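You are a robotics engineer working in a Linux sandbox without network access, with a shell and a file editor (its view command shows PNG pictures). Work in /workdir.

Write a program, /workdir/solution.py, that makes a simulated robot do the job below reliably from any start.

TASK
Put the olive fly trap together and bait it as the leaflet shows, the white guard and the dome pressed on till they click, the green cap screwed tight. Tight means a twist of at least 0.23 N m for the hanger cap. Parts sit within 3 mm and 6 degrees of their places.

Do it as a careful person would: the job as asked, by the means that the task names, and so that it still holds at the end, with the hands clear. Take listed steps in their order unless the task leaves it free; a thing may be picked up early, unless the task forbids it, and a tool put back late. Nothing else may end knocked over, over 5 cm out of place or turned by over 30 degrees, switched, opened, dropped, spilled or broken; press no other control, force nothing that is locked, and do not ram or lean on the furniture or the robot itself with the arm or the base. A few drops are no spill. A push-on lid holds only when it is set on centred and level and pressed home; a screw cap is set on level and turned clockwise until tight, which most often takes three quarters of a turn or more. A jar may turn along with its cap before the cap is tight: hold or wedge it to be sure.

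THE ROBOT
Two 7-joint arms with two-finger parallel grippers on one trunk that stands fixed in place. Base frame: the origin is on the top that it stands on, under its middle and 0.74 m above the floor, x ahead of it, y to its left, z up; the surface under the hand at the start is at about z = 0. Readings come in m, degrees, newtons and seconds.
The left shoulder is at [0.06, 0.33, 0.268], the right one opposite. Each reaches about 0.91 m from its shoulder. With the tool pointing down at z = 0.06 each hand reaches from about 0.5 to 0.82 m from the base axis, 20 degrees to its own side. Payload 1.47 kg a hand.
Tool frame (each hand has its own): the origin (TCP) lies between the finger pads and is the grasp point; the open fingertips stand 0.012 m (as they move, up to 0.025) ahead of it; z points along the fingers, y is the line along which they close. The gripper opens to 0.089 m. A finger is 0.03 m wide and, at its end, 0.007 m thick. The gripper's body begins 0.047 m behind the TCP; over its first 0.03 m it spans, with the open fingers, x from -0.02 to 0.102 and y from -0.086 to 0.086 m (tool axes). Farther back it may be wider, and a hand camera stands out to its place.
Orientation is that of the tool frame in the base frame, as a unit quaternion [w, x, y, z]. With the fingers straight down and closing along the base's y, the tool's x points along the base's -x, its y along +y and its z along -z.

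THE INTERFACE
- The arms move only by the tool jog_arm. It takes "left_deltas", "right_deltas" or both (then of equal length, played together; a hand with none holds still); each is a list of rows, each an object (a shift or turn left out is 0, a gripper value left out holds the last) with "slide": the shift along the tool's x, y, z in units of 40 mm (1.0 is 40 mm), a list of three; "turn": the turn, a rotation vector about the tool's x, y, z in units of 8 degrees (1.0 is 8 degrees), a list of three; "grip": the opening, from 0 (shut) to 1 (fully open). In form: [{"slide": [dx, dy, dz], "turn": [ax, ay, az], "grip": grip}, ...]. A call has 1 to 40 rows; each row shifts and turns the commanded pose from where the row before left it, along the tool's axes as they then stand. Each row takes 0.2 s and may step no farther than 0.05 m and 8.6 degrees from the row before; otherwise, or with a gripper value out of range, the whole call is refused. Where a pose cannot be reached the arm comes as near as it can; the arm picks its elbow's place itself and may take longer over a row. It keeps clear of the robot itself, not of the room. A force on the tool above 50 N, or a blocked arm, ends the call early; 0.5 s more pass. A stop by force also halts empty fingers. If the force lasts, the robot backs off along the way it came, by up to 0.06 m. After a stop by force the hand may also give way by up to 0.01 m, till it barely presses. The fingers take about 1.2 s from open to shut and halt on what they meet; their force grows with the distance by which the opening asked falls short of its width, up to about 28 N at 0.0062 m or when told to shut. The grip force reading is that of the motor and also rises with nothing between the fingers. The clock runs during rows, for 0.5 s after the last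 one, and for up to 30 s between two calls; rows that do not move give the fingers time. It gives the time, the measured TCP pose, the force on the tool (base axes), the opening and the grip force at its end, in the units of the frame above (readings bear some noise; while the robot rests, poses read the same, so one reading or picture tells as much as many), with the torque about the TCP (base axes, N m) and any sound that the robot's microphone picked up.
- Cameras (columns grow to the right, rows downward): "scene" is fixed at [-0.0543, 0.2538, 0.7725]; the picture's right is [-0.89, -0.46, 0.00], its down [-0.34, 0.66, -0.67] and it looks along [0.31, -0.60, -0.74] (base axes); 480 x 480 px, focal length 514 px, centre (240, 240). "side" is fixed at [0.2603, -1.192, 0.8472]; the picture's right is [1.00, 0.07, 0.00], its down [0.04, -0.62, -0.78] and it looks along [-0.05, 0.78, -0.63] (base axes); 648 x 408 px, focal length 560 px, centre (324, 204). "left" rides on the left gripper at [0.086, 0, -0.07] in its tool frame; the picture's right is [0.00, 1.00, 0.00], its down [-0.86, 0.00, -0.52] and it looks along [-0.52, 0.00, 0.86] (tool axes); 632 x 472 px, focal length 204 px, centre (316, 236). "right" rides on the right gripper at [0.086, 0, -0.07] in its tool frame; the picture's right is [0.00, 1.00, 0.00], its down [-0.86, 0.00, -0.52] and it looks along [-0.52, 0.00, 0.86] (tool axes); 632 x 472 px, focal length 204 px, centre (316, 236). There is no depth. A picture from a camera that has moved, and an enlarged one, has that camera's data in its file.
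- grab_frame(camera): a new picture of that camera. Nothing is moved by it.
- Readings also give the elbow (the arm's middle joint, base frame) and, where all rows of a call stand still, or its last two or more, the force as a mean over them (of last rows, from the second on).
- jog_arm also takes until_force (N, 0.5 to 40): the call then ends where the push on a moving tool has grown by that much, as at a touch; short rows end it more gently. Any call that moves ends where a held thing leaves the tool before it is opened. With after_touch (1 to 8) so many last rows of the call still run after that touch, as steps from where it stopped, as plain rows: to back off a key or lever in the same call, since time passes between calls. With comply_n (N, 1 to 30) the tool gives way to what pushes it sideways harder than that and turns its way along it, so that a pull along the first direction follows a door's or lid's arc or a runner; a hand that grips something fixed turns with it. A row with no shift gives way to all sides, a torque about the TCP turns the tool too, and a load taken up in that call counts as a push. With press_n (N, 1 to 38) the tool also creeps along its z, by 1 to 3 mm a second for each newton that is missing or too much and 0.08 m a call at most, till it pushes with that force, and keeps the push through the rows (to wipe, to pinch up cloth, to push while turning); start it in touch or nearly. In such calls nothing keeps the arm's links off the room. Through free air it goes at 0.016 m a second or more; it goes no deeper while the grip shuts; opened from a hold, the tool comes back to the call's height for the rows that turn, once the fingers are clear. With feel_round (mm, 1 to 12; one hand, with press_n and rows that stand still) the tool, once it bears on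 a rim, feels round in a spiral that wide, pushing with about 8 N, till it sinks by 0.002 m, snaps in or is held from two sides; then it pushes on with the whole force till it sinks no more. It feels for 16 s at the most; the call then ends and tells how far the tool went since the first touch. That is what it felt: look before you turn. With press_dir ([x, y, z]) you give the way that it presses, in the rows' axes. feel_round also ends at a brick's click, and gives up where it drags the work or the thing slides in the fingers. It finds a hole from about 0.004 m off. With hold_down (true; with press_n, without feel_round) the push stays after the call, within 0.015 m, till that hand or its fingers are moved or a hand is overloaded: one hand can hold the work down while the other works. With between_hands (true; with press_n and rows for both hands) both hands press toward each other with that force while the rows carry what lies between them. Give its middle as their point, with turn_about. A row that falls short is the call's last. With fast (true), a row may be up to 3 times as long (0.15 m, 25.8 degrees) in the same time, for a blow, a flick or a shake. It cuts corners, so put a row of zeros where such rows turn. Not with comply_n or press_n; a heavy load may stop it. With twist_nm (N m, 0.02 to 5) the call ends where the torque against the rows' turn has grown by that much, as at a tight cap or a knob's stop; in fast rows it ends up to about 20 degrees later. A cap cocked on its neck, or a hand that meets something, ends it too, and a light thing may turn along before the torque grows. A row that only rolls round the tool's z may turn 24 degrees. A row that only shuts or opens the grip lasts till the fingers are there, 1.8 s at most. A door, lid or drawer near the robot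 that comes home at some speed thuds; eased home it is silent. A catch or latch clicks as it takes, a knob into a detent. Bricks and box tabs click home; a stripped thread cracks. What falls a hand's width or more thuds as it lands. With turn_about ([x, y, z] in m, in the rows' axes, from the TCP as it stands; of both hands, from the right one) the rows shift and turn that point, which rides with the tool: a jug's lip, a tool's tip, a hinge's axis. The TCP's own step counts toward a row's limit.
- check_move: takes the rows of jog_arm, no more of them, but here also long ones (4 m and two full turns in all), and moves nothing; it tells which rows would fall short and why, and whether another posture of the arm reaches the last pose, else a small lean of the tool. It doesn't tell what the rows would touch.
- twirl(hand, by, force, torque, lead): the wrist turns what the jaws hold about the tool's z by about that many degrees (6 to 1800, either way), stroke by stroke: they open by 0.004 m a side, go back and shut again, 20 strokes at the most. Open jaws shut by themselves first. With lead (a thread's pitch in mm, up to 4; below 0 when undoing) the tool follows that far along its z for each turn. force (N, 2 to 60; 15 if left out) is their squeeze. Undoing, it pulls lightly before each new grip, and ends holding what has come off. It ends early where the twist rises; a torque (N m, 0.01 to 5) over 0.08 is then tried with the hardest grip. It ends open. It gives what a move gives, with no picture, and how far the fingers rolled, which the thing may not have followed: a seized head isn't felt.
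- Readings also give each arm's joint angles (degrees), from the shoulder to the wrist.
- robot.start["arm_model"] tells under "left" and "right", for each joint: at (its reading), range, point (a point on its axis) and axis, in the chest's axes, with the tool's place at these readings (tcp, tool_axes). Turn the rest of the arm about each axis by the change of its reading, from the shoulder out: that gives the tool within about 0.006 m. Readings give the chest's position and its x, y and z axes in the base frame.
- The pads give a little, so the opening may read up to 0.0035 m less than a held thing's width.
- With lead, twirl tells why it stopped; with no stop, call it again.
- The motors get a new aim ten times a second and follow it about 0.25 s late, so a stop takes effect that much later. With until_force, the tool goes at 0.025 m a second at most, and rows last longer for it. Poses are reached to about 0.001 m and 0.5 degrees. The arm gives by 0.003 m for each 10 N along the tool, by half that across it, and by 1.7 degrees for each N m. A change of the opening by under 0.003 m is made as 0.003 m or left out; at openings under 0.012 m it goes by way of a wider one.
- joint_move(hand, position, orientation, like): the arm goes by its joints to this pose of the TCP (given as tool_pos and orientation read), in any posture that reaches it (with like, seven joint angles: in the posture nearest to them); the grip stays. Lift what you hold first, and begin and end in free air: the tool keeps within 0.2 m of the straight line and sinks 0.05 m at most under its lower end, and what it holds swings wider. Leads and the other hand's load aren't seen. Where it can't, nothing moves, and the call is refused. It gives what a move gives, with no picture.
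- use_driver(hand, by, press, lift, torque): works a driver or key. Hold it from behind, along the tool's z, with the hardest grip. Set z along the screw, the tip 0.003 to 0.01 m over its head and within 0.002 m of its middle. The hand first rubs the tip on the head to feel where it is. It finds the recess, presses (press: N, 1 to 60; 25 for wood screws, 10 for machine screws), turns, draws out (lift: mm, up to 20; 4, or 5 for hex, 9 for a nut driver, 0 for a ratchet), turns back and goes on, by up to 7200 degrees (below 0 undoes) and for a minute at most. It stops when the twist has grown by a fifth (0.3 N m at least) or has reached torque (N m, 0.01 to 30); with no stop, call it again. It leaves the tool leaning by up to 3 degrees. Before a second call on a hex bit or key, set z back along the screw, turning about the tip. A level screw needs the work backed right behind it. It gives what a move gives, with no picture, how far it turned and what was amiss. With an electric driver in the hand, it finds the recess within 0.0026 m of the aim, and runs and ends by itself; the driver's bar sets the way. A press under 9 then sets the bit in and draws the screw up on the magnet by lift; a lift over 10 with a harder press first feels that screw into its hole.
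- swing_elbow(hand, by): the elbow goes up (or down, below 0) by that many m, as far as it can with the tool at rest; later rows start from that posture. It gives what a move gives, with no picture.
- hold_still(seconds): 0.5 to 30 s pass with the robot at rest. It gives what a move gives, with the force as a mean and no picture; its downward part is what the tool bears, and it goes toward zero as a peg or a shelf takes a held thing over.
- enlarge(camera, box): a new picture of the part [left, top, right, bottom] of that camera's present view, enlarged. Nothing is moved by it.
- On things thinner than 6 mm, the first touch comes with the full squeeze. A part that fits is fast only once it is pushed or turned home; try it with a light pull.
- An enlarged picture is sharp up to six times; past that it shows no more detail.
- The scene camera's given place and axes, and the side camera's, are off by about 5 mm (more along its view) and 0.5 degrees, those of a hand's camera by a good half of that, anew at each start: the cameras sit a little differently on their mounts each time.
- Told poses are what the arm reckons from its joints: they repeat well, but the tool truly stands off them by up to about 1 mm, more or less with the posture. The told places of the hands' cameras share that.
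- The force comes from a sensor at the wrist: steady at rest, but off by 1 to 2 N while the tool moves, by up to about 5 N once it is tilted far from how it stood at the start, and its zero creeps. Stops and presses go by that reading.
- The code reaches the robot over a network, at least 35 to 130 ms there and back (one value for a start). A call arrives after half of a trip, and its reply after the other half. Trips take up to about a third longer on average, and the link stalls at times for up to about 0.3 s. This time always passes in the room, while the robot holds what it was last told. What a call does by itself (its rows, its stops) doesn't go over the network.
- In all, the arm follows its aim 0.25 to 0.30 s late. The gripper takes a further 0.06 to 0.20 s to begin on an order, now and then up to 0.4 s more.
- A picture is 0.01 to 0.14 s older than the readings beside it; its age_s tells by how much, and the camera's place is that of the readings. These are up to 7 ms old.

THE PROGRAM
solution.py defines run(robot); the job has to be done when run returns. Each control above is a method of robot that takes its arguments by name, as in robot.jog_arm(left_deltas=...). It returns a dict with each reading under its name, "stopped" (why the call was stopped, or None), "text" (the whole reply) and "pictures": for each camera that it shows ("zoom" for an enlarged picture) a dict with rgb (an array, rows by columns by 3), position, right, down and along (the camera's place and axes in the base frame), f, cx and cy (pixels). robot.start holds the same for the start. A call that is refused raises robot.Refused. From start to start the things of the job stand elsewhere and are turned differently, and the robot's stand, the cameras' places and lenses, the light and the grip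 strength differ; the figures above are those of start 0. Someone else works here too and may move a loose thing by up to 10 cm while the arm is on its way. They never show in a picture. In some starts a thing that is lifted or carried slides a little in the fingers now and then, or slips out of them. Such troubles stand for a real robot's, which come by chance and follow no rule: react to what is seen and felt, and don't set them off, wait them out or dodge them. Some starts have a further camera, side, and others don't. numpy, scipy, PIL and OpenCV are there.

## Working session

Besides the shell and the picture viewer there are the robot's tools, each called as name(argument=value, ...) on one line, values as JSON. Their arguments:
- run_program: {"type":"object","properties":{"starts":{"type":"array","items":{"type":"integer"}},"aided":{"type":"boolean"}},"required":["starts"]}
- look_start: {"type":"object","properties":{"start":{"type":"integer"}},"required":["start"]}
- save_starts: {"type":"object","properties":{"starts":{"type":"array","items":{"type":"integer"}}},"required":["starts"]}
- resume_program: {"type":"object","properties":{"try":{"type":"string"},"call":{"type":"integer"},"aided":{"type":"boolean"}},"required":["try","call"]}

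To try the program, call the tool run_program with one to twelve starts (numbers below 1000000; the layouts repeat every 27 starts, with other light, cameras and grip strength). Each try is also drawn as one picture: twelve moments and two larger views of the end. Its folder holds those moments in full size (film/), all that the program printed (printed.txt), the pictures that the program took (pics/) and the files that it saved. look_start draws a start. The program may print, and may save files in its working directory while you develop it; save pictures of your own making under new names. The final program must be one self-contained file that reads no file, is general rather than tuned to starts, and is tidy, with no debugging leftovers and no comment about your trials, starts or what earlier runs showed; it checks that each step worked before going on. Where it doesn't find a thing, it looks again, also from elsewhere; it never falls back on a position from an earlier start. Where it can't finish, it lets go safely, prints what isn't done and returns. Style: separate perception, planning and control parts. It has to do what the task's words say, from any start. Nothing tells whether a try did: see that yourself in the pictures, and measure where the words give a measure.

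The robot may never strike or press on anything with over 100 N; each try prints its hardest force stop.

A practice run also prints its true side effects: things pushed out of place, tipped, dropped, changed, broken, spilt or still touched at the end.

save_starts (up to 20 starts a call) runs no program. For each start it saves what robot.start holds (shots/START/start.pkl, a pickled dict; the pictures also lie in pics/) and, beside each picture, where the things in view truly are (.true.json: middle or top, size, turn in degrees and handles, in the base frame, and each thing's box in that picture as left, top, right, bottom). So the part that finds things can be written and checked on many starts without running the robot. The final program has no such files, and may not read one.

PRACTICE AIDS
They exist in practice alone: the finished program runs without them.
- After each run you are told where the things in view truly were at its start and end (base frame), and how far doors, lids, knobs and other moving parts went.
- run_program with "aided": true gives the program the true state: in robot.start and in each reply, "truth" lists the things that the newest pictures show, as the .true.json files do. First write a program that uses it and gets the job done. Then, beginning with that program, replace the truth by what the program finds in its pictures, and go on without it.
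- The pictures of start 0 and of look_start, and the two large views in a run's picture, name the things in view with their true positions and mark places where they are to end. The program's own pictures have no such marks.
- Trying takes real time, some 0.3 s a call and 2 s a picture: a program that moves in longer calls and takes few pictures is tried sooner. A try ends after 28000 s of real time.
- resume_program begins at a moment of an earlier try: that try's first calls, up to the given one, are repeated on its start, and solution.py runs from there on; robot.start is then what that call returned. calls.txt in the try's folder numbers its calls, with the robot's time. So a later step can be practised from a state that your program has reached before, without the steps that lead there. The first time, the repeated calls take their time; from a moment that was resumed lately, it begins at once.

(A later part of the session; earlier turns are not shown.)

```bash
cd /workdir && cat src/c_perception.py
```

```text
# ======================================================================================
# Perception
# ======================================================================================

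Shot = namedtuple("Shot", "hand picture tool robot")  # robot: its body as spheres when the picture was taken
Outline = namedtuple("Outline", "colour points normals")
Sighting = namedtuple("Sighting", "match frame")

# The edges of a wide open finger that its hand's camera sees against the background, in the tool frame.
FINGER_EDGES = np.array([[(15.0, 51.9, 1), (15.0, 51.9, 10)], [(14.5, 50.3, 11.05), (14.5, 46.3, 11.05)],
                         [(11.5, 44.65, 10.95), (-11.5, 44.65, 10.95)], [(-14.5, 44.65, 8), (-14.5, 44.65, -24)]]) / 1000
MOUNT_PLAY = np.array([0.0016, 0.0016, 0.004, 0.003, 0.003, 0.003])
GOOD_MATCH, FAIR_MATCH = 0.55, 0.4


def ramp(values, low, high):
    return np.clip((values - low) / (high - low), 0, 1)


def colour_maps(rgb):
    """How much each pixel is like each colour, given a picture in which the bare table reads 1."""
    red, green, blue = cv2.GaussianBlur(rgb, (0, 0), 0.6).transpose(2, 0, 1)
    total, least = red + green + blue + 0.1, np.minimum(np.minimum(red, green), blue)
    reddish, yellowish = (red - green) / total, (green - blue) / total
    maps = {"green": ramp(-reddish, 0.04, 0.14), "red": ramp(reddish - 2 * np.abs(yellowish), 0.08, 0.28),
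            "white": np.log(np.maximum(least, 0.65)) / 0.25}
    maps["yellow"] = ramp(yellowish - 0.4 * np.abs(reddish), 0.09, 0.17) * (1 - maps["green"])
    maps["brown"] = ramp(np.minimum(reddish, 2 * yellowish), 0.035, 0.1) * (1 - maps["yellow"]) * (1 - maps["red"])
    maps["wood"] = maps["brown"] + maps["yellow"]
    maps["dark"], maps["light"] = -np.log(np.clip(total, 0.9, 4.0)) / 0.4, np.log(total)
    return {colour: np.ascontiguousarray(image, np.float32) for colour, image in maps.items()}


def camera_frame(picture):
    return pose(picture["position"], axes_along(picture["along"], np.array(picture["right"])))


def grid(xs, ys, z=0.0):
    return np.stack(np.broadcast_arrays(np.asarray(xs)[:, None], ys, z), axis=-1)


def square(reach, pitch):
    """Level shifts that fill a square."""
    marks = pitch * np.arange(-np.ceil(reach / pitch), np.ceil(reach / pitch) + 1)
    return grid(marks, marks).reshape(-1, 3)


def twisted(frame, twist, centre):
    """A frame after a shift and a small turn (radians) about a centre."""
    axes = Rotation.from_rotvec(twist[3:]).as_matrix()
    return pose(centre + twist[:3] - axes @ centre, axes) @ frame


def slopes(points, normals, centre):
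    """How fast points move along their normals with each of the six parts of a twist."""
    return np.column_stack([normals, np.cross(points - centre, normals)])


def robust_step(rows, offsets, weights, so_far, scatter):
    """The step that explains the offsets best, outliers aside. Each unknown is expected within about 1 of zero."""
    step, weights = np.zeros(len(so_far)), weights * 12 / max(weights.sum(), 20) / scatter ** 2
    for width in (6, 4, 3, 2, 2):
        trust = weights / (1 + ((offsets - rows @ step) / (width * scatter)) ** 2) ** 2
        step = np.linalg.solve((rows.T * trust) @ rows + np.eye(len(step)), rows.T @ (trust * offsets) - so_far)
    return step


class View:
    """A picture of a hand's camera. Parts are given to it as (shape, frame)."""

    def __init__(self, shot, table_colour, mount):
        picture, self.tool = shot.picture, shot.tool
        self.rgb = (picture["rgb"] / table_colour).astype(np.float32)
        self.maps = colour_maps(self.rgb)
        self.size = np.array(self.rgb.shape[1::-1])
        self.focus, self.centre = picture["f"], np.array([picture["cx"], picture["cy"]]) - 0.5
        self.told = camera_frame(picture)
        self.set_mount(mount)
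        self.robot = shot.robot[np.linalg.norm(shot.robot[:, :3] - self.eye, axis=1) > shot.robot[:, 3] + 0.015]

    def set_mount(self, mount):
        """Takes the camera to stand off its told place by a twist in its own frame."""
        self.camera = self.told @ twisted(np.eye(4), mount, np.zeros(3))
        self.eye = self.camera[:3, 3]

    def pixels(self, points):
        local = carry(np.linalg.inv(self.camera), points)
        return self.centre + self.focus * local[..., :2] / np.maximum(local[..., 2:], 1e-3)

    def grain(self, point):
        """The size of a pixel at a point."""
        return np.linalg.norm(point - self.eye) / self.focus

    def sample(self, colour, points):
        """A colour's map at points, given in rows; not a number outside the picture."""
        pixels = np.clip(self.pixels(points), -9, self.size + 9).astype(np.float32)
        return cv2.remap(self.maps[colour], pixels, None, cv2.INTER_LINEAR, borderValue=np.nan)

    def sees(self, points, parts=()):
        """Which points are in the picture, and hidden neither by the robot nor by these parts."""
        pixels, rays = self.pixels(points), points - self.eye
        seen = ((pixels > 2) & (pixels < self.size - 3)).all(axis=1)
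        centres = self.robot[:, :3] - self.eye
        along = unit(rays) @ centres.T
        chords = along ** 2 + self.robot[:, 3] ** 2 - (centres ** 2).sum(axis=1)
        seen &= ~((chords > 0) & (along > 0) & (along - np.sqrt(np.abs(chords)) < np.linalg.norm(rays, axis=1)[:, None])).any(axis=1)
        for shape, frame in parts:
            local = np.linalg.inv(frame)
            seen &= shape.first_hit(carry(local, self.eye), carry(local, points), shape.section) > 0.995
        return seen

    def silhouette(self, shape, frame):
        points, normals = shape.silhouette(carry(np.linalg.inv(frame), self.eye))
        return Outline(shape.colour, carry(frame, points), normals @ frame[:3, :3].T)

    def outlines(self, parts, others):
        """What can be seen of the silhouettes of some parts, and which share of the best seen one that is."""
        outlines, share = [], 0.0
        for i, (shape, frame) in enumerate(parts):
            colour, points, normals = self.silhouette(shape, frame)
            seen = self.sees(points, [*parts[:i], *parts[i + 1:], *others])
            if seen.sum() > 5:
                outlines.append(Outline(colour, points[seen], normals[seen]))
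                share = max(share, seen.mean())
        return outlines, share

    def match(self, outlines, depth, shifts=np.zeros((1, 3))):
        """How well outlines part their colour from its surroundings (1 at best), after each of these shifts."""
        steps = [np.zeros((len(shifts), 0))]
        for colour, points, normals in outlines:
            inside, outside = (self.sample(colour, points + side * normals + shifts[:, None]) for side in (-depth, depth))
            steps.append(np.clip(inside - outside, -1, 1) * ramp(inside, -0.6, 0.2))
        steps = np.hstack(steps)
        return np.nansum(steps, axis=1) / np.maximum(np.isfinite(steps).sum(axis=1), max(0.6 * steps.shape[1], 1))

    def edges(self, outlines, reach):
        """For points of the outlines: they, their normals, how far out from there their colour ends, and how clearly."""
        marks, found = np.linspace(-1.5 * reach, 1.5 * reach, 37), [np.zeros((0, 8))]
        for colour, points, normals in outlines:
            profiles = self.sample(colour, points[:, None] + marks[:, None] * normals[:, None])
            drops = np.nan_to_num(-ndimage.gaussian_filter1d(profiles, 1.8, order=1, mode="nearest")) * 4.5
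            peaks = 6 + np.argmax((np.minimum(drops, 0.8 + 0.2 * drops) * (1 - 0.5 * (marks / reach) ** 2))[:, 6:-6], axis=1)
            near = peaks[:, None] + np.arange(-3, 4)
            around = np.take_along_axis(drops, near, axis=1)
            strengths = around.max(axis=1)
            around = np.maximum(around - 0.5 * strengths[:, None], 1e-6)
            offsets = (around * marks[near]).sum(axis=1) / around.sum(axis=1)
            found.append(np.column_stack([points, normals, offsets, ramp(strengths, 0.1, 0.6)]))
        found = np.vstack(found)
        return found[:, :3], found[:, 3:6], found[:, 6], found[:, 7]

    def score(self, figure, frame, others):
        """How well a figure fits the picture in this frame. It counts for less when much of it is hidden."""
        outlines, share = self.outlines(placed(figure, frame), others)
        return float(self.match(outlines, max(0.0013, 1.5 * self.grain(frame[:3, 3])))[0] * ramp(share, 0.1, 0.5))

    def fit(self, figure, frame, others, freedom, centre, reach):
        """Moves a figure onto the edges in the picture. `freedom` lists the twists about `centre` that it may take."""
        so_far = np.zeros(len(freedom))
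        for share in (1, 0.6, 0.35, 0.35):
            span = max(share * reach, 3 * self.grain(centre), 0.0015)
            outlines, _ = self.outlines(placed(figure, twisted(frame, so_far @ freedom, centre)), others)
            points, normals, offsets, weights = self.edges(outlines, span)
            so_far += robust_step(slopes(points, normals, centre) @ freedom.T, offsets, weights, so_far, span / 5)
        frame = twisted(frame, so_far @ freedom, centre)
        return Sighting(self.score(figure, frame, others), frame)

    def finger_outline(self):
        points, normals = [], []
        for side in (-1, 1):
            for first, last in carry(self.tool, FINGER_EDGES * [1, side, 1]):
                points.append(np.linspace(first, last, max(8, int(np.linalg.norm(last - first) / 0.001))))
                across = unit(np.cross(last - first, points[-1] - self.eye))
                normals.append(across * np.sign(across @ (first / 2 + last / 2 - carry(self.tool, [0, side * 0.047, -0.005])))[:, None])
        return Outline("dark", np.vstack(points), np.vstack(normals))


def placed(figure, frame):
    return [(shape, frame @ seat) for shape, seat in figure]


def table_colour(shots):
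    """The colour that the table has for a camera: that of most of what lies right before the robot."""
    spots, colours = grid(np.arange(0.12, 0.4, 0.005), np.arange(-0.3, 0.3, 0.005)).reshape(-1, 3), []
    for shot in shots:
        view = View(shot, 1.0, np.zeros(6))
        columns, rows = view.pixels(spots[view.sees(spots)]).round().astype(int).T
        colours.append(view.rgb[rows, columns])
    return np.median(np.vstack(colours), axis=0)


def camera_mount(views):
    """How a camera stands off its told place, from where it sees the open fingers of its own hand."""
    so_far = np.zeros(6)
    for span in (0.009, 0.007, 0.005, 0.003, 0.002, 0.002):
        found = []
        for view in views:
            points, normals, offsets, weights = view.edges([view.finger_outline()], span)
            rows = -(slopes(points, normals, view.eye).reshape(-1, 2, 3) @ view.camera[:3, :3]).reshape(-1, 6)
            found.append(np.column_stack([rows * MOUNT_PLAY, offsets, weights]))
        found = np.vstack(found)
        so_far += robust_step(found[:, :6], found[:, 6], found[:, 7], so_far, span / 10)
        for view in views:
            view.set_mount(so_far * MOUNT_PLAY)
    return so_far * MOUNT_PLAY


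class Fronts:
    """Where, going away from the robot over the table, a colour begins."""

    AHEAD = np.arange(0.3, 0.66, 0.005)

    def __init__(self, views, colour):
        spots = grid(self.AHEAD, World.ACROSS)
        total = weight = np.zeros(spots.shape[:2])
        for view in views:
            step = np.clip(view.sample(colour, spots + [0.012, 0, 0]) - view.sample(colour, spots - [0.012, 0, 0]), -1, 1)
            seen = view.sees(spots.reshape(-1, 3)).reshape(step.shape) & np.isfinite(step)
            nearness = seen / np.linalg.norm(spots - view.eye, axis=-1) ** 4
            total, weight = total + nearness * (np.nan_to_num(step) - 0.3), weight + nearness
        self.steps = total / (weight + 1.0)

    def find(self, width, y_range):
        """The clearest straight front of this width with its middle in a range: its x over World.ACROSS, infinite beside it."""
        across, best = World.ACROSS, (-np.inf,)
        for slant in np.arange(-0.24, 0.25, 0.02):
            for middle in across[(across >= y_range[0]) & (across <= y_range[1])]:
                on = np.flatnonzero(np.abs(across - middle) <= width / 2 + 0.001)
                rows = np.arange(len(self.AHEAD))[:, None] + np.round(slant * (across[on] - middle) / 0.005).astype(int)
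                sums = ndimage.gaussian_filter1d(self.steps[np.clip(rows, 0, len(self.AHEAD) - 1), on].sum(axis=1), 1.5)
                best = max(best, (sums.max(), self.AHEAD[sums.argmax()], middle, slant))
        _, x, middle, slant = best
        return np.where(np.abs(across - middle) <= width / 2 + 0.001, x + slant * (across - middle), np.inf)


class Eyes:
    """Keeps the world up to date from the pictures of the hands' cameras."""

    SPOTS = grid(np.arange(-0.06, 0.62, 0.005), np.arange(-0.6, 0.6, 0.005))

    def __init__(self, robot, control, arms, world):
        self.robot, self.control, self.arms, self.world = robot, control, arms, world
        self.lenses = {hand: robot.start["pictures"][hand] for hand in HANDS}
        self.cameras = {hand: np.linalg.inv(control.tool(hand)) @ camera_frame(self.lenses[hand]) for hand in HANDS}
        self.table_colours, self.mounts = {}, {}

    # ---- pictures ----

    def _robot_spheres(self):
        spheres = [mast_spheres(), column_spheres(self.arms)]
        for hand, arm in self.arms.items():
            opening = self.control.opening(hand)
            pads = [(x, side * (opening / 2 + 0.004), fingertip_reach(opening) - z, 0.0045)
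                    for side in (-1, 1) for x in np.linspace(-0.012, 0.012, 6) for z in np.arange(0.003, 0.045, 0.005)]
            gripper = np.vstack([gripper_spheres(opening), pads])
            spheres += [np.column_stack([carry(self.control.tool(hand), gripper[:, :3]), gripper[:, 3]]),
                        np.column_stack([arm.link_centres(self.control.joints(hand))[0], arm.radii])]
        return np.vstack(spheres)

    def shoot(self, hand, point=None, radius=None):
        """Takes a picture: a wide one, or one that is enlarged to show this much round a point."""
        tool = self.control.tool(hand)
        if point is None:
            picture = self.robot.grab_frame(camera=hand)["pictures"][hand]
        else:
            lens = self.lenses[hand]
            size, local = np.array(lens["rgb"].shape[1::-1]), carry(np.linalg.inv(tool @ self.cameras[hand]), point)
            depth = max(local[2], 0.03)
            half = size / size[1] * np.clip(lens["f"] * radius * np.linalg.norm(local) / depth ** 2, size[1] / 12, size[1] / 2)
            middle = np.clip([lens["cx"], lens["cy"]] + lens["f"] * local[:2] / depth, half, size - half)
            picture = self.robot.enlarge(camera=hand, box=np.r_[middle - half, middle + half].round().astype(int).tolist())["pictures"]["zoom"]
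        return Shot(hand, picture, tool, self._robot_spheres())

    def _view(self, hand, point=None, radius=None):
        return View(self.shoot(hand, point, radius), self.table_colours[hand], self.mounts[hand])

    def _close_view(self, hand, thing):
        if thing is self.world.base:
            return self._view(hand, thing.frame[:3, 3] + self.world.trap_top() / 2 * UP, 0.095)
        return self._view(hand, thing.middle, thing.shape.extent + 0.025)

    # ---- finding a thing in a picture ----

    def _others(self, view, thing, load=None):
        """The parts that may hide a thing."""
        skip = self.world.trap() if thing is self.world.base else [thing]
        return [(other.shape, other.frame) for other in self.world.known(skip)] + ([(load.thing.shape, view.tool @ load.hold)] if load else [])

    def _settle(self, view, thing, frame, load, reach):
        """Fits a thing to the picture by shifting it level, and by turning it if it lies."""
        lies = frame[2, 2] < 0.7
        freedom = np.diag([reach, reach, 0, 0, 0, 20 * reach])[[0, 1, 5] if lies else [0, 1]]
        return view.fit(self.world.figure(thing), frame, self._others(view, thing, load), freedom, carry(frame, thing.shape.middle), reach)

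    def _follow(self, view, thing, load=None):
        """The best sighting of a thing about where it is thought to be."""
        outlines, _ = view.outlines(placed(self.world.figure(thing), thing.frame), self._others(view, thing, load))
        shifts = square(0.012, 0.002)
        matches = view.match(outlines, max(0.002, 1.5 * view.grain(thing.middle)), shifts) - 10 * np.linalg.norm(shifts, axis=1)
        return self._settle(view, thing, shifted(thing.frame, shifts[matches.argmax()]), load, 0.003)

    def _tiles(self, view, thing, shape, lift, side):
        """The middles of the tiles of the table on which a thing's colour shows and on which it could stand."""
        spots = self.SPOTS + [0, self.world.midline, lift + min(shape.height / 2, shape.radius)]
        spots = spots[view.sample(shape.colour, spots) > 0.45]
        spots = spots[(self.world.backdrop_gap(spots, 0.0) > 0) & (view.eye[2] - spots[:, 2] > 0.2 * np.linalg.norm(spots - view.eye, axis=1))]
        spots = spots[np.unique(np.round(spots / 0.01), axis=0, return_index=True)[1]]
        spots = spots[view.sees(spots, self._others(view, thing))]
        return np.unique(np.round(spots / side), axis=0) * [side, side, 0]

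    def _search(self, view, thing, load=None):
        """Sightings of a thing anywhere in a picture, standing or lying; the best first."""
        world, figure = self.world, self.world.figure(thing)
        shape, seat = max(figure, key=lambda part: part[0].radius)
        pitch = np.clip(0.2 * shape.radius, 0.003, 0.006)
        shifts = square(7 * pitch, pitch)

        def best_on(tile, axis):
            frame = world.resting(thing, tile, axis)
            matches = view.match([view.silhouette(shape, frame @ seat)], max(pitch, 1.5 * view.grain(tile)), shifts)
            return matches.max(), tile + shifts[matches.argmax()], axis

        def best(guesses, count):
            return sorted(guesses, key=lambda guess: -guess[0])[:count]

        tiles = self._tiles(view, thing, shape, seat[2, 3], 14 * pitch)
        guesses = best([best_on(tile, UP) for tile in tiles], 6)
        lying = best([best_on(place, axis) for _, place, _ in guesses for axis in thing.shape.lying_axes], 3)
        sightings = [Sighting(0.0, None)]
        for match, place, axis in guesses[:3] + lying:
            if match > 0.25:
                match, frame = self._settle(view, thing, world.resting(thing, place, axis), load, 2 * pitch)
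                if world.has_room_for(thing, frame):
                    sightings.append(Sighting(match - (0.0 if axis is UP else 0.03), frame))
        return sorted(sightings, key=lambda sighting: -sighting.match)

    # ---- which way round things are ----

    @staticmethod
    def _loop_evidence(view, frame):
        """What speaks for the cap lying this way round: its loop shows past the one end, or its dark inside at the other."""
        eye = carry(np.linalg.inv(frame), view.eye)
        tips = square(0.002, 0.002) + [0, 0, CAP.top - 0.004]
        loop = np.isinf(CAP.first_hit(eye, tips, CAP.section * 1.1)) * view.sample("green", carry(frame, tips)[None])
        inside = ramp(-view.sample("light", carry(frame, square(0.008, 0.004))[None]), 0.0, 0.7) * ramp(-unit(eye)[2], 0.25, 0.5)
        return np.nan_to_num(loop).max() + np.nan_to_num(inside).mean()

    def _seat_yaw(self, view, frame, others):
        """The yaw of the base, from its two ring seats, which show as light circles, and the tablets in them."""
        yaws = np.arange(0.0, 360.0, 1.0)
        seats = frame[:3, 3] + RING_SEAT * np.array([level_direction(yaw) for yaw in yaws])[:, None]
        around = np.array([level_direction(bearing) for bearing in range(0, 360, 12)])
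        inner, crest, outer = (seats + radius * around + RING_HEIGHT * UP for radius in (0.0108, 0.0132, 0.0156))
        ridges = view.sample("light", crest) - (view.sample("light", inner) + view.sample("light", outer)) / 2
        seen = view.sees(crest.reshape(-1, 3), [(BASE, frame), *others]).reshape(ridges.shape)
        rings = (np.clip(np.nan_to_num(ridges), -0.2, 0.2) * seen).mean(axis=1)
        rings = ndimage.gaussian_filter1d(rings + np.roll(rings, 180), 1.0, mode="wrap")
        tablets = np.nan_to_num(view.sample("brown", seats + 0.005 * around + (0.004 + TABLET.height) * UP)).mean(axis=1)
        before = heading(frame[:3, 0])
        rough = rings + 0.005 * np.cos(np.radians(yaws - before)) + (0.05 * tablets if self.world.tablets[0].seat is not None else 0)
        near = rough.argmax() + np.arange(-6, 7)
        peak = np.maximum(rings[near % 360] - 0.7 * rings[near % 360].max(), 1e-9)
        return peak @ near / peak.sum() if rings[near % 360].max() > 0.02 else before

    def _oriented(self, view, thing, frame, load):
        """Settles what a silhouette leaves open: which end of a lying cap is which, and how the base is turned."""
        if thing.shape is CAP and frame[2, 2] < 0.7:
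            flipped = twisted(frame, np.array([0, 0, 0, 0, 0, np.pi]), carry(frame, CAP.middle))
            known = 0.0 if thing.frame is None else 0.3 * frame[:3, 2] @ thing.frame[:3, 2]
            return flipped if self._loop_evidence(view, flipped) > self._loop_evidence(view, frame) + known else frame
        if thing is self.world.base and self.world.tablets[1].seat is None:
            return pose(frame[:3, 3], turn(UP, self._seat_yaw(view, frame, self._others(view, thing, load))))
        return frame

    def _note(self, view, thing, frame, load=None):
        """Takes a sighting into the world. True if the thing is clearly elsewhere than it was thought to be."""
        was = thing.frame
        if frame is not None and thing is self.world.base and was is not None:
            frame = pose(frame[:3, 3], was[:3, :3])
        self.world.place(thing, None if frame is None else self._oriented(view, thing, frame, load))
        if was is None or frame is None:
            return was is not frame
        turned = angle_between(*(f[:3, 0 if thing is self.world.base else 2] for f in (was, thing.frame)))
        turned = min(turned, 180 - turned) if thing.shape.reversible else turned
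        return turned > 15 or np.linalg.norm(carry(was, thing.shape.middle) - thing.middle) > 0.012

    # ---- what the job asks ----

    def take_stock(self, shots):
        """Learns the cameras from the first look round, and finds the leaflet, the boxes and the parts."""
        world, views = self.world, []
        for hand in HANDS:
            own = [shot for shot in shots if shot.hand == hand]
            self.table_colours[hand] = table_colour(own)
            views += [View(shot, self.table_colours[hand], np.zeros(6)) for shot in own]
            self.mounts[hand] = camera_mount(views[-len(own):])
        world.leaflet_front = Fronts(views, "white").find(World.LEAFLET_WIDTH, (-0.45, 0.45))
        wood = Fronts(views, "wood")
        world.box_front = np.minimum(*(wood.find(World.BOX_WIDTH, world.midline + np.array(beside)) for beside in ((-0.56, -0.38), (0.38, 0.56))))
        for thing in world.things:
            frames = [frame for view in views for match, frame in self._search(view, thing) if match > GOOD_MATCH]
            if frames:
                frame = max(frames, key=lambda frame: np.average([view.score(world.figure(thing), frame, self._others(view, thing)) for view in views],
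                                                                 weights=self._clearness(views, thing, frame)))
                view = views[np.argmax(self._clearness(views, thing, frame))]
                self._note(view, thing, self._settle(view, thing, frame, None, 0.004).frame)

    def _clearness(self, views, thing, frame):
        """How well each view would show a thing in this frame."""
        middle = carry(frame, thing.shape.middle)
        shares = np.array([view.outlines([(thing.shape, frame)], self._others(view, thing))[1] for view in views])
        return (ramp(shares, 0.5, 1.0) + 1e-6) * [unit(view.eye - middle)[2] / view.grain(middle) for view in views]

    def _is_gone(self, view, thing, load):
        """Whether a picture shows clearly that a thing is not where it was. If it is there, its place is brought up to date."""
        _, share = view.outlines(placed(self.world.figure(thing), thing.frame), self._others(view, thing, load))
        sight = view.eye - thing.middle
        if share < 0.7 or np.linalg.norm(sight) > 0.5 or unit(sight)[2] < 0.45:
            return False
        match, frame = self._follow(view, thing, load)
        if match > 0.75 and np.linalg.norm(sight) < 0.35 and apart(frame, thing.frame) > 0.002:
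            self.world.place(thing, frame)
        return match < FAIR_MATCH

    def glance(self, hand, load=None):
        """Checks all loose things in a wide picture, and looks in it for those that are missing. True if any has moved."""
        view, world = self._view(hand), self.world
        loose = [thing for thing in world.things if thing.seat is None and not (load and thing is load.thing)]
        gone = [thing for thing in loose if thing.frame is not None and self._is_gone(view, thing, load)]
        for thing in gone:
            world.lose(thing, thing.middle)
        for thing in loose:
            if thing.frame is None:
                match, frame = self._search(view, thing, load)[0]
                if match > FAIR_MATCH:
                    self._note(view, thing, frame, load)
                    self.watch(hand, thing, load)
                    gone += [thing] * (thing.frame is not None)
        return bool(gone)

    def watch(self, hand, thing, load=None):
        """Takes a close look at a thing, or at the trap. True if it is not where it was."""
        view = self._close_view(hand, thing)
        match, frame = self._follow(view, thing, load)
        if match < 0.85:
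            other = self._search(view, thing, load)[0]
            if other.match > max(match + 0.12, GOOD_MATCH):
                match, frame = other
        if match < FAIR_MATCH:
            self.world.lose(thing, thing.middle)
            return True
        return self._note(view, thing, frame, load)

    def hold(self, hand, load):
        """How a held thing sits between the fingers: it may have slid, or swung about the line on which they close."""
        tool, figure = self.control.tool(hand), self.world.figure(load.thing)
        frame = tool @ load.hold
        view = self._view(hand, carry(frame, load.thing.shape.middle), load.thing.shape.extent + 0.02)
        pivot = carry(tool, [0, 0, fingertip_reach(load.width) - 0.006])
        ways = np.zeros((3, 6))
        ways[:2, :3], ways[2, 3:] = tool[:3, [0, 2]].T, tool[:3, 1]
        best = view.fit(figure, frame, [], ways * [[0.0006], [0.003], [0.015]], pivot, 0.004)
        if best.match < 0.75:
            shifts = grid(np.arange(-0.012, 0.013, 0.002), np.arange(-0.008, 0.023, 0.002))[..., :2].reshape(-1, 2) @ ways[:2, :3]
            guesses = []
            for swing in np.radians(np.arange(-70, 71, 7)):
                swung = twisted(frame, swing * ways[2], pivot)
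                outlines, share = view.outlines(placed(figure, swung), [])
                matches = view.match(outlines, 0.002, shifts) * ramp(share, 0.1, 0.5) - 5 * np.linalg.norm(shifts, axis=1)
                guesses.append((matches.max() - 0.2 * abs(swing), shifted(swung, shifts[matches.argmax()])))
            other = view.fit(figure, max(guesses, key=lambda guess: guess[0])[1], [], ways * [[0.002], [0.002], [0.06]], pivot, 0.004)
            if other.match > best.match + 0.1:
                best = other
        change = np.abs(carry(best.frame, load.thing.shape.skin) - carry(frame, load.thing.shape.skin)).max()
        return np.linalg.inv(tool) @ best.frame if best.match > FAIR_MATCH and change > 0.001 else load.hold

    def sits(self, hand, thing, seat):
        """Whether a part sits in its seat. If so, it counts as mounted from now on."""
        world = self.world
        thing.seat = seat
        world.place(world.base, world.base.frame)
        view = self._close_view(hand, world.base)
        match, frame = self._follow(view, world.base)
        if match > FAIR_MATCH:
            self._note(view, world.base, frame)
        match, frame = self._follow(view, thing)
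        if match > FAIR_MATCH and apart(frame, thing.frame) < 0.003:
            return True
        thing.seat = None
        if match > GOOD_MATCH:
            thing.frame = frame
        else:
            world.lose(thing, thing.middle)
        return False
```

```bash
cd /workdir && cat src/d_planning.py src/e_control.py
```

```text
# ======================================================================================
# Planning
# ======================================================================================

Grasp = namedtuple("Grasp", "cost hand tool way_out width opening")  # way_out: the direction in which the hand backs off
Load = namedtuple("Load", "thing hold width")  # hold: the thing's frame in the tool frame

YAWS = np.arange(0.0, 360.0, 15.0)
WRIST_SPHERES = np.array([(0, 0, -0.19, 0.05), (0, 0, -0.25, 0.06)])
ROLL_LIMIT = 122.0
LEAN_RANGE = (-58.0, 40.0)
APPROACH = 0.07
SELF_MARGIN = 0.02
TRAVEL_HEIGHT = 0.20
TABLET_OFFSET = 0.0045


def penalty(room, least, plenty):
    """0 with plenty of room, rising to 1 at the least that will do, and infinite below that."""
    return np.where(room < least, np.inf, np.clip((plenty - room) / (plenty - least), 0, 1) ** 2)


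def raised(frames, height):
    frames = np.array(frames)
    frames[..., 2, 3] += height
    return frames


def at_height(frame, z):
    return raised(frame, z - frame[2, 3])


def upright_lean(hold):
    """The lean of the tool at which a held thing stands upright."""
    return float(np.degrees(np.arctan2(-hold[0, 2], -hold[2, 2])))


def tool_for(hold, origin, yaw, lean):
    """The tool pose that puts the origin of a held thing at `origin`."""
    axes = tool_axes(yaw, lean)
    return pose(origin - axes @ hold[:3, 3], axes)


def hold_of(thing, tool):
    """A thing's frame in the tool frame once the jaws have centred it."""
    seen = np.linalg.inv(tool) @ thing.frame
    axis = unit(seen[:3, 2] * [1, 0, 1])
    if thing.shape.reversible and axis[2] > 0:
        axis = -axis
    return pose(carry(seen, thing.shape.middle) * [1, 0, 1] - thing.shape.height / 2 * axis, axes_along(axis, seen[:3, 0]))


def follow_thing(tool, was, thing):
    """A tool pose at a thing, moved along with the thing from the frame where it was."""
    before = carry(was, thing.shape.middle)
    spin = wrap(heading(thing.frame[:3, 2]) - heading(was[:3, 2]), 180) if 45 < thing.tilt < 135 else 0.0
    return pose(thing.middle + turn(UP, spin) @ (tool[:3, 3] - before), turn(UP, spin) @ tool[:3, :3])


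class Planner:
    """Chooses hands, grasps and ways that are in reach and keep clear of everything."""

    def __init__(self, arms, world):
        self.arms, self.world = arms, world
        self.stand = np.vstack([mast_spheres(), column_spheres(arms)])
        self._robot = {}
        for hand, other in zip(HANDS, HANDS[::-1]):
            rest = self.lookouts(other)[0]
            gripper = gripper_spheres(FULL_OPENING)
            gripper = gripper[gripper[:, 3] > 0.012]
            shunned = np.vstack([column_spheres(arms), np.column_stack([carry(rest, gripper[:, :3]), gripper[:, 3]]),
                                 np.column_stack([arms[other].link_centres(self.posture(other, rest))[0], arms[other].radii])])
            self._robot[hand] = np.vstack([mast_spheres(), shunned + [0, 0, 0, SELF_MARGIN]])

    def around(self, hand, bearing, radius, z, lean=0.0):
        """A tool pose at a bearing from the shoulder (positive: away from the other arm), its camera outward."""
        shoulder = self.arms[hand].shoulder
        bearing *= np.sign(shoulder[1])
        return pose([*(shoulder + radius * level_direction(bearing))[:2], z], tool_axes(bearing + 180, lean))

    def drawn_in(self, hand, tool):
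        """A high pose at an easy distance from the shoulder, about on the way to this one."""
        shoulder = self.arms[hand].shoulder
        return self.around(hand, np.clip(heading(tool[:3, 3] - shoulder) * np.sign(shoulder[1]), -45, 70), 0.33, 0.35)

    def lookouts(self, hand):
        """Poses from which a hand's camera overlooks its half of the table. The first is its place of rest."""
        return [self.around(hand, 70, 0.28, 0.35), self.around(hand, 5, 0.28, 0.35), self.around(hand, -50, 0.36, 0.35)]

    def further_lookouts(self, hand):
        """Poses for looking into the corners that the usual ones leave out."""
        return [self.around(hand, bearing, radius, 0.3, lean)
                for bearing, radius, lean in ((-75, 0.3, 10), (-25, 0.42, -15), (35, 0.42, -15), (95, 0.3, 10))]

    def posture(self, hand, tool):
        return self.arms[hand].upright_postures(tool[None])[0][0]

    # ---- how good a pose is ----

    @staticmethod
    def body(opening, load=None):
        """The hand, and what it holds, as spheres in the tool frame."""
        spheres = [gripper_spheres(opening), WRIST_SPHERES]
        if load:
            skin = carry(load.hold, load.thing.shape.skin)
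            spheres.append(np.column_stack([skin, np.zeros(len(skin))]))
        return np.vstack(spheres)

    @staticmethod
    def _placed(tools, spheres):
        return np.einsum("nab,kb->nka", tools[:, :3, :3], spheres[:, :3]) + tools[:, None, :3, 3]

    @staticmethod
    def _gap_between(centres, radii, spheres):
        squares = (centres ** 2).sum(-1)[..., None] + (spheres[:, :3] ** 2).sum(-1) - 2 * centres @ spheres[:, :3].T
        return ((np.sqrt(np.abs(squares)) - spheres[:, 3]).min(-1) - radii).min(-1)

    def room(self, tools, spheres, skip=()):
        """The least distance of the spheres from the things on the table."""
        return (self.world.gap(self._placed(tools, spheres), skip, 0.08) - 1.1 * spheres[:, 3]).min(-1)

    def headroom(self, tools, spheres):
        """The least distance of the spheres from the table."""
        return (self._placed(tools, spheres)[..., 2] - spheres[:, 3]).min(-1)

    def _self_gap(self, hand, postures, opening):
        """The least distance of the hand and the forearm from the rest of the robot."""
        arm = self.arms[hand]
        links, gripper = arm.link_centres(postures), gripper_spheres(opening)
        gripper = gripper[(gripper[:, 3] > 0.01) | (np.abs(gripper[:, 0]) > 0.01) & (gripper[:, 2] > gripper[:, 2].max() - 0.001)]
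        outer = np.concatenate([links[:, -6:], self._placed(arm.tool_poses(postures), gripper)], axis=1)
        radii = np.concatenate([arm.radii[-6:], gripper[:, 3]])
        own = (np.linalg.norm(outer[:, :, None] - links[:, None, :6], axis=-1) - radii[:, None] - arm.radii[:6]).min(axis=(1, 2))
        return np.minimum(own, self._gap_between(outer, radii, self._robot[hand]))

    def strain(self, hand, tools, opening=0.05, roll_limit=ROLL_LIMIT):
        """How awkward each pose is for the arm; infinite where it cannot take it."""
        arm = self.arms[hand]
        postures, reached = arm.upright_postures(tools)
        roll = np.abs(postures[:, 6])
        cost = (penalty(arm.slack(postures)[:, :6].min(axis=1), 2, 20) + penalty(postures[:, 3], 28, 60)
                + 3 * penalty(170 - roll, 0, 105) + 3 * penalty(self._self_gap(hand, postures, opening), 0.002, 0.045))
        return np.where(reached & (roll < roll_limit), cost, np.inf)

    def _approach_cost(self, hand, tools, opening, skip, ways_out=UP, roll_limit=ROLL_LIMIT):
        """How good it is to come up to each pose in a straight line. Where the hand has no room, the arm is not asked."""
        spheres = self.body(opening)
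        stages = np.array([tools] * 3)
        stages[..., :3, 3] += np.multiply.outer([0, APPROACH / 2, APPROACH], np.broadcast_to(ways_out, (len(tools), 3)))
        room = np.min([self.room(stage, spheres, skip) for stage in stages], axis=0)
        cost = 3 * penalty(room, 0.002, 0.025) + penalty(self.headroom(tools, spheres[spheres[:, 3] > 0.01]), 0.003, 0.012)
        for stage in stages[[0, 2]]:
            fit = np.isfinite(cost)
            if fit.any():
                cost[fit] += self.strain(hand, stage[fit], opening, roll_limit) / 2
        return cost

    # ---- grasps ----

    def _grasps(self, thing, tools, width, extra, roll_limit=ROLL_LIMIT):
        """Those of the tool poses that will do as grasps, the best first. `extra` holds further costs for each hand."""
        grasps, tools = [], np.array(tools)
        skip = self.world.trap() if thing is self.world.base else [thing]
        leaning = tools[:, 2, 2] > -0.99
        for spare, slanted, awkward in ((0.018, False, 0.0), (0.018, True, 0.1), (0.008, False, 0.7), (0.008, True, 0.8)):
            opening, ways_out = width + spare, -tools[:, :3, 2] if slanted else np.tile(UP, (len(tools), 1))
            bulk = self.body(opening)[self.body(opening)[:, 3] > 0.01]
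            free = (self.headroom(tools, self.body(width)) > 0.0002) & (self.room(tools, bulk) > 0.002) & (leaning | (not slanted))
            for hand in HANDS:
                fit = free & np.isfinite(extra[hand])
                if fit.any():
                    cost = self._approach_cost(hand, tools[fit], opening, skip, ways_out[fit], roll_limit) + extra[hand][fit] + awkward
                    grasps += [Grasp(c, hand, tool, way_out, width, opening)
                               for c, tool, way_out in zip(cost, tools[fit], ways_out[fit]) if np.isfinite(c)]
        return sorted(grasps, key=lambda grasp: grasp.cost)

    @staticmethod
    def _seating_loads(thing):
        """The ways of holding a thing from above in which it can be put on its seat."""
        shape = thing.shape
        width = 2 * shape.grip_radius
        return [Load(thing, pose([offset, 0, shape.grip_height + fingertip_reach(width)], tool_axes(0)), width)
                for offset in ((TABLET_OFFSET, -TABLET_OFFSET) if shape is TABLET else (0.0,))]

    def _seating_cost(self, hand, load, seat):
        return min((cost for cost, _ in self.placings(hand, load, seat)), default=np.inf)

    def seating_costs(self, thing, seat):
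        """For each hand, how hard it is to put a thing on its seat where the trap now stands."""
        return {hand: min(self._seating_cost(hand, load, seat) for load in self._seating_loads(thing)) for hand in HANDS}

    def seating_grasps(self, thing, seat):
        """Grasps from above with which the same hand can put an upright thing on its seat."""
        if thing.tilt > 20:
            return []
        loads = self._seating_loads(thing)
        tools = [tool_for(load.hold, thing.frame[:3, 3], yaw, 0) for load in loads for yaw in YAWS]
        extra = {hand: np.repeat([self._seating_cost(hand, load, seat) for load in loads], len(YAWS)) for hand in HANDS}
        return self._grasps(thing, tools, loads[0].width, extra)

    def staging_grasps(self, thing):
        """Grasps with which a thing can be put elsewhere on the table; those with which it can be stood up cost less."""
        shape, lift = self.world.handle(thing)
        axis = thing.frame[:3, 2]
        if 20 < thing.tilt < 160:
            attitudes = [(heading(axis) + flip, lean) for flip in (0, 180) for lean in (-58, -50, -42, -30, -15, 0, 10, 20, 28, 34, 40)]
        elif thing is self.world.base:
            attitudes = [(yaw, lean) for yaw in YAWS for lean in (-10, 0, 10)]
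        else:
            attitudes = [(yaw, lean) for yaw in YAWS for lean in (-50, -35, -20, 0, 20, 30, 40)]
        tools, costs = [], []
        for end in (1, -1) if shape.reversible and thing.tilt > 20 else (1,):
            point = thing.middle + end * (lift + shape.waist_height - thing.shape.height / 2) * axis
            for yaw, lean in attitudes:
                axes = tool_axes(yaw, lean)
                for cost, spot in self._pad_spots(shape, point, end * axis, axes, lift):
                    tools.append(pose(point - axes @ spot, axes))
                    costs.append(cost + abs(lean) / 60)
        if not tools:
            return []
        return self._grasps(thing, tools, 2 * shape.waist_radius, {hand: np.array(costs) for hand in HANDS}, 160)

    @staticmethod
    def _pad_spots(shape, point, axis, axes, lift):
        """Where between the pads to have a point on a thing's axis, as (cost, place in the tool frame).

        The pads must stay off the table, now and once the thing has been turned upright. Besides the
        safest spot there is one nearer to the fingertips, for a thing that stands in a corner.
        """
        along = axes.T @ axis
        lean = float(np.degrees(np.arctan2(-along[0], -along[2])))
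        final = np.clip(lean, *LEAN_RANGE)
        tip = fingertip_reach(2 * shape.waist_radius)
        spots = np.array([(x, 0, tip - depth) for x in np.arange(-0.011, 0.0111, 0.001) for depth in np.arange(0.003, 0.022, 0.001)])
        corners = np.array([(-0.016, 0, tip), (0.016, 0, tip)]) - spots[:, None]
        shoulder = lift + shape.grip_height if axis[2] > 0.9 and shape in (DOME, BASE) else lift + 0.0016
        cover = np.minimum(0.016 - np.abs(spots[:, 0]), tip - spots[:, 2])
        cost = np.where(point[2] + (corners @ axes[2]).min(axis=1) > shoulder, 2 * np.clip(1 - cover / 0.012, 0, 1) ** 2, np.inf)
        fall = np.maximum(0.0, 0.0015 - shape.waist_height - (corners @ tool_axes(0, final)[2]).min(axis=1))
        stands = (fall < (0.008 if shape.rights_from > 20 else 0.0005)) & shape.stays_up(1.2 * (lean - final))
        cost += np.where(stands, 100 * fall + abs(lean - final) / 15, 4.0)
        reach = spots @ axes.T @ unit(axes[:, 2] * [1, 1, 0])
        return [(cost[i], spots[i]) for i in {np.argmin(cost), np.argmin(cost - 90 * reach)} if np.isfinite(cost[i])]

    # ---- where to put things ----

    def placings(self, hand, load, seat):
        """Tool poses that put a held thing on its seat, as (cost, pose), the best first."""
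        shape, hold = load.thing.shape, load.hold
        lean = upright_lean(hold)
        origin = (self.world.base.frame @ seat)[:3, 3]
        tips = (np.linalg.inv(hold) @ [0, 0, fingertip_reach(load.width), 1])[:3]
        if abs(lean) > 10 or tips[2] < shape.grip_height - 0.005 or np.hypot(*tips[:2]) > 0.011:
            return []
        yaws = YAWS
        if shape is TABLET:
            offset = -(tool_axes(0, lean) @ (hold[:3, 3] - [0, 0, fingertip_reach(load.width)]))[0]
            if abs(abs(offset) - TABLET_OFFSET) > 0.0016 + 0.1 * (tips[2] - shape.grip_height) or abs(lean) > 6:
                return []
            yaws = [heading(origin - self.world.base.frame[:3, 3]) + (180 if offset > 0 else 0)]
        tools = np.array([tool_for(hold, origin, yaw, lean) for yaw in yaws])
        cost = self._approach_cost(hand, tools, load.width + 0.01, [load.thing] + self.world.trap())
        return [(cost[i], tools[i]) for i in np.argsort(cost) if np.isfinite(cost[i])]

    def _free_spots(self, load, near, shunned):
        """Spots on the table with room for what is held, and their costs: nearness counts, and distance from the shunned places."""
        spots = np.array([(x, self.world.midline + y, 0.0) for x in np.arange(0.1, 0.52, 0.03) for y in np.arange(-0.45, 0.46, 0.03)])
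        probes = spots + [0, 0, 0.02]
        free = np.minimum(self.world.gap(probes, within=0.2), self._gap_between(probes[:, None], 0.03, self.stand))
        cost = 2 * penalty(free - load.thing.shape.radius, 0.02, 0.075) + 3 * np.linalg.norm((spots - near)[:, :2], axis=1)
        for place in shunned:
            cost += 1.5 * np.exp(-(np.linalg.norm((spots - place)[:, :2], axis=1) / 0.06) ** 2)
        return spots[np.isfinite(cost)], cost[np.isfinite(cost)]

    def _handiness(self, hand, spots, spread):
        """How awkward it is for a hand to work straight down on each spot, and `spread` around it."""
        shoulder = self.arms[hand].shoulder
        shifts = [spread * level_direction(bearing) for bearing in (0, 90, 180, 270)] if spread else [0.0]
        return np.max([self.strain(hand, np.array([pose(spot + shift + z * UP, tool_axes(heading(spot - shoulder) + 180)) for spot in spots]))
                       for shift in shifts for z in (0.04, 0.16)], axis=0)

    def set_downs(self, hand, load, lean, near, shunned, takers):
        """Tool poses that leave a held thing on a free spot of the table, as (cost, pose), the best first.

        From there one of the hands in `takers` must be able to take it from above if it stands,
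        and some hand to stand it up if it lies.
        """
        stands = load.thing.shape.stays_up(upright_lean(load.hold) - lean)
        spots, cost = self._free_spots(load, near, shunned)
        if stands and len(spots):
            spread = 0.05 if load.thing is self.world.base else 0.0
            cost += 2 * np.min([self._handiness(taker, spots, spread) for taker in takers], axis=0)
        best = [i for i in np.argsort(cost)[:120] if np.isfinite(cost[i])]
        if not best:
            return []
        lowest = self.headroom(pose([0, 0, 0], tool_axes(0, lean))[None], self.body(load.width, load))[0]
        tools = np.array([at_height(tool_for(load.hold, spots[i], yaw, lean), -lowest) for i in best for yaw in YAWS[::2]])
        cost = np.repeat(cost[best], len(YAWS[::2])) + self._approach_cost(hand, tools, load.width + 0.012, [], roll_limit=160)
        fit = np.flatnonzero(np.isfinite(cost))
        if not stands and len(fit):
            frames = tools[fit] @ load.hold
            next_tools = np.array([pose(frame[:3, 3] + 0.008 * UP, tool_axes(heading(frame[:3, 2]) + 180, 34)) for frame in frames])
            cost[fit] += 2 * np.min([self._approach_cost(taker, next_tools, load.width + 0.018, []) for taker in HANDS], axis=0)
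        return [(cost[i], tools[i]) for i in np.argsort(cost) if np.isfinite(cost[i])]

    def viewpoints(self, hand, point, height, rolls=(0, 45, -45, 90, -90), back=0.0):
        """Poses with the fingers `height` above a point, or `back` beyond it as the camera sees it; the easiest first."""
        bearing = heading(point - self.arms[hand].shoulder)
        axes = [tool_axes(bearing + 180 + roll) for roll in rolls]
        tools = np.array([pose(point + height * UP - back * a[:, 0], a) for a in axes])
        cost = self.strain(hand, tools) + penalty(self.room(tools, self.body(FULL_OPENING)), 0.01, 0.03)
        return [tools[i] for i in np.argsort(cost, kind="stable") if np.isfinite(cost[i])]

    def beside(self, hand, load, tool):
        """Poses next to one above the trap, from which the camera sees the base past the held dome."""
        shifts = [0.07 * (np.cos(a) * tool[:3, 0] + np.sin(a) * tool[:3, 1]) for a in np.radians([180, 140, -140, 100, -100])]
        tools = np.array([shifted(tool, shift * [1, 1, 0]) for shift in shifts])
        cost = self.strain(hand, tools) + penalty(self.room(tools, self.body(load.width, load)), 0.004, 0.01)
        return [tools[i] for i in np.argsort(cost + 0.1 * np.arange(len(cost))) if np.isfinite(cost[i])]

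    def roll_range(self, hand, tool, joints):
        """How far the tool may be rolled over the trap: (back, on), clockwise from above counting as positive."""
        arm = self.arms[hand]
        middle = -joints[6] * np.sign(arm.axes[6] @ arm.tool[:3, 2])
        turns = np.arange(middle - 100, middle + 101, 10)
        tools = np.array([pose(tool[:3, 3], tool[:3, :3] @ turn(UP, degrees)) for degrees in turns])
        free = np.isfinite(self.strain(hand, tools, roll_limit=180)) & (self.room(tools, self.body(0.064), self.world.trap()) > 0.008)
        blocked = turns[~free]
        return max([turns[0] - 10, *blocked[blocked < 0]]) + 10, min([turns[-1] + 10, *blocked[blocked > 0]]) - 10

    # ---- ways ----

    def sweep_is_free(self, hand, start, goal, opening):
        """Whether the empty hand keeps well clear of everything while the joints go evenly from one posture to another."""
        postures = np.linspace(start, goal, 25)
        tools, spheres = self.arms[hand].tool_poses(postures), self.body(opening)
        return (self.room(tools, spheres).min() > 0.025 and self.headroom(tools, spheres).min() > 0.06
                and self._self_gap(hand, postures, opening).min() > 0.002)

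    def route(self, hand, start, goal, opening, load=None):
        """Tool poses from start to goal: round the shoulder, over whatever is in the way. None if there is no way.

        An empty hand travels high. A load is kept as low as it can be, so that a slip does no harm.
        """
        shoulder = self.arms[hand].shoulder
        first, last = (np.array([heading(tool[:3, 3] - shoulder), np.hypot(*(tool[:3, 3] - shoulder)[:2]),
                                 wrap(attitude(tool)[0] - heading(tool[:3, 3] - shoulder) - 180), attitude(tool)[1]])
                       for tool in (start, goal))
        floor = 0.0 if load else TRAVEL_HEIGHT
        if apart(start, goal) < 0.03:
            floor = min(floor, max(start[2, 3], goal[2, 3]))
        outward = np.array([0, 1.0, 0, 0])
        detours = [[], [first + (0.38 - first[1]) * outward, last + (0.38 - last[1]) * outward],
                   [np.r_[last[:2], first[2:]]], [np.r_[first[:2], last[2:]]],
                   [first + (last[1] - first[1]) * outward], [last + (first[1] - last[1]) * outward],
                   [first + 0.07 * outward, last + 0.07 * outward], [first - 0.07 * outward, last - 0.07 * outward]]
        for corners in detours:
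            steps = [first]
            for corner in [*corners, last]:
                swing, stretch, roll, bow = np.abs(corner - steps[-1])
                count = max(np.hypot(stretch, np.radians(swing) * corner[1]) / 0.02, (roll + swing) / 10, bow / 10, 1)
                steps += list(np.linspace(steps[-1], corner, int(np.ceil(count)) + 1)[1:])
            tools = np.array([pose([*(shoulder + radius * level_direction(bearing))[:2], 0], tool_axes(bearing + 180 + spin, lean))
                              for bearing, radius, spin, lean in steps])
            spheres = self.body(opening, load)
            tools[:, 2, 3] = self._heights(tools, spheres, floor, start[2, 3], goal[2, 3])
            gaps = np.minimum(self.room(tools, spheres), self._gap_between(self._placed(tools, spheres), spheres[:, 3], self.stand))
            if gaps[1:].min() > 0.002 and np.isfinite(self.strain(hand, tools[1:], opening, 175)).all():
                return [*tools, goal]
        return None

    def _heights(self, tools, spheres, floor, start, goal):
        """Heights for a row of tool poses that clear all things: one rise and one fall, neither too steep."""
        heights = np.arange(max(floor, 0.02), 0.44, 0.012)
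        room = np.array([self.room(raised(tools, z), spheres) for z in heights])
        cramped = room < np.minimum(0.018, room.max(axis=0) - 0.001)
        needed = np.maximum(np.maximum(0.012 - self.headroom(tools, spheres), floor), (cramped * (heights[:, None] + 0.012)).max(axis=0))
        needed = ndimage.maximum_filter1d(needed, 3)
        needed[[0, -1]] = np.maximum(needed[[0, -1]], [start, goal])
        needed = np.minimum(np.maximum.accumulate(needed), np.maximum.accumulate(needed[::-1])[::-1])
        index = np.arange(len(needed))
        return (needed - 0.03 * np.abs(index - index[:, None])).max(axis=1)


# ======================================================================================
# Control
# ======================================================================================

class Control:
    """Moves the arms, and tells what they feel and hear."""

    def __init__(self, robot):
        self.robot, self.reading = robot, robot.start
        self.held = dict.fromkeys(HANDS)
        self.aims = {hand: self.tool(hand) for hand in HANDS}
        self.clicks = 0

    def tool(self, hand):
        w, x, y, z = self.reading[f"{hand}_orientation"]
        return pose(self.reading[f"{hand}_tool_pos"], Rotation.from_quat([x, y, z, w]).as_matrix())

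    def opening(self, hand):
        return self.reading[f"{hand}_width"]

    def joints(self, hand):
        return np.array(self.reading[f"{hand}_joint angles"])

    def twist(self, hand):
        return self.reading[f"{hand}_ft_torque"][2]

    def _note(self, hand, reading, aim=None, feeling=False):
        """Takes in a reply. True if the call ended at the touch that it was feeling for.

        Rows count from the commanded pose, which the arm follows only to within its play: so that
        pose is kept here, and taken from the readings only when the robot has changed it.
        """
        self.reading = reading
        kept = aim is not None and not reading.get("stopped") and np.abs((aim - self.tool(hand)) * [0.1, 0.1, 0.1, 1]).max() < 0.0018
        self.aims[hand] = aim if kept else self.tool(hand)
        self.clicks += any(sound in str(reading.get("heard", "")) for sound in ("snap", "click"))
        stopped = reading.get("stopped") or ""
        if self.held[hand] and ("left the tool" in stopped or self.opening(hand) < self.held[hand] - 0.006):
            self.held[hand] = None
            raise Setback("it slipped out of the fingers")
        if stopped and not feeling:
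            raise Setback(f"the arm {stopped}")
        if any("out of reach" in key for key in reading):
            raise Setback("the arm fell short")
        return bool(stopped)

    def _jog(self, hand, rows, aim=None, **options):
        try:
            reading = self.robot.jog_arm(**{f"{hand}_deltas": rows}, **options)
        except self.robot.Refused as refusal:
            raise Setback(f"a move was refused: {refusal}") from refusal
        return self._note(hand, reading, aim, "until_force" in options or "twist_nm" in options)

    @staticmethod
    def _row(start, goal):
        step = np.linalg.inv(start) @ goal
        return {"slide": (step[:3, 3] / 0.04).tolist(), "turn": (Rotation.from_matrix(step[:3, :3]).as_rotvec(degrees=True) / 8).tolist()}

    @staticmethod
    def _pace_out(start, path, stride):
        """Poses along a path, about a stride or a matching turn apart."""
        corners = [start, *path]
        turns = [Rotation.from_matrix(a[:3, :3].T @ b[:3, :3]).as_rotvec() for a, b in zip(corners, path)]
        legs = [max(np.linalg.norm(b[:3, 3] - a[:3, 3]) / stride, np.degrees(np.linalg.norm(spin)) / 7, 1e-6)
                for a, b, spin in zip(corners, path, turns)]
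        marks = np.concatenate([[0], np.cumsum(legs)])
        poses = []
        for mark in np.linspace(0, marks[-1], int(np.ceil(marks[-1])) + 1)[1:]:
            i = min(np.searchsorted(marks, mark), len(legs)) - 1
            share, a, b = (mark - marks[i]) / legs[i], corners[i], path[i]
            poses.append(pose(a[:3, 3] + share * (b[:3, 3] - a[:3, 3]), a[:3, :3] @ Rotation.from_rotvec(share * turns[i]).as_matrix()))
        return poses

    def can_follow(self, hand, path):
        """Whether the robot itself finds every pose of a path in reach."""
        poses = [self.aims[hand]] + self._pace_out(self.aims[hand], path, 0.02)
        poses = [poses[i] for i in np.linspace(0, len(poses) - 1, min(len(poses), 41)).round().astype(int)]
        try:
            reply = self.robot.check_move(**{f"{hand}_deltas": [self._row(a, b) for a, b in zip(poses, poses[1:])]})
        except self.robot.Refused:
            return False
        return not any("fall short" in key for key in reply)

    def follow(self, hand, path, stride=0.022, **options):
        """Moves along a path, a stride at a time. True if it ended early at a touch that was asked for."""
        poses = self._pace_out(self.aims[hand], path, stride)
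        for first in range(0, len(poses), 40):
            part = poses[first:first + 40]
            if self._jog(hand, [self._row(a, b) for a, b in zip([self.aims[hand]] + part, part)], part[-1], **options):
                return True
        return False

    def rise(self, hand, height, stride=0.015):
        self.follow(hand, [raised(self.aims[hand], height)], stride)

    def feel_down(self, hand, goal, force=4.0, stride=0.002):
        """Moves slowly to a pose. True if it met something on the way."""
        return self.follow(hand, [goal], stride, until_force=force)

    def take_posture(self, hand, tool, posture):
        """Goes to a pose by the joints. False if the robot finds no way there."""
        x, y, z, w = Rotation.from_matrix(tool[:3, :3]).as_quat().tolist()
        try:
            reading = self.robot.joint_move(hand=hand, position=tool[:3, 3].tolist(), orientation=[w, x, y, z], like=posture.tolist())
        except self.robot.Refused:
            return False
        self._note(hand, reading, tool)
        return True

    def open(self, hand, opening):
        self.held[hand] = None
        self._jog(hand, [{"grip": float(min(1.0, opening / FULL_OPENING))}], self.aims[hand])

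    def shut(self, hand, width):
        """Shuts the fingers. True if they hold something of about this width."""
        self._jog(hand, [{"grip": 0.0}], self.aims[hand])
        if abs(self.opening(hand) - width) < 0.003:
            self.held[hand] = self.opening(hand)
        return self.held[hand] is not None

    def press_till_click(self, hand):
        """Pushes down, harder each time, till something clicks. True if it did."""
        clicks = self.clicks
        for force in (20, 28, 35, 40):
            self.feel_down(hand, raised(self.tool(hand), -0.03), force, 0.0015)
            if self.clicks > clicks:
                return True
        return False

    def roll(self, hand, degrees, step, **options):
        """Turns the tool about its axis; clockwise from above is positive. True if a twist ended it."""
        count = int(np.ceil(abs(degrees) / step))
        return self._jog(hand, [{"turn": [0.0, 0.0, degrees / count / 8]}] * count, **options)

    def bear(self, hand, force, degrees=0.0):
        """Pushes down with a force, turns clockwise and rests, so that the twist can be read."""
        rows = [{"turn": [0.0, 0.0, degrees / 16]}] * 2 + [{}] * 3 if degrees else [{}] * 8
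        self._jog(hand, rows, press_n=force)
```

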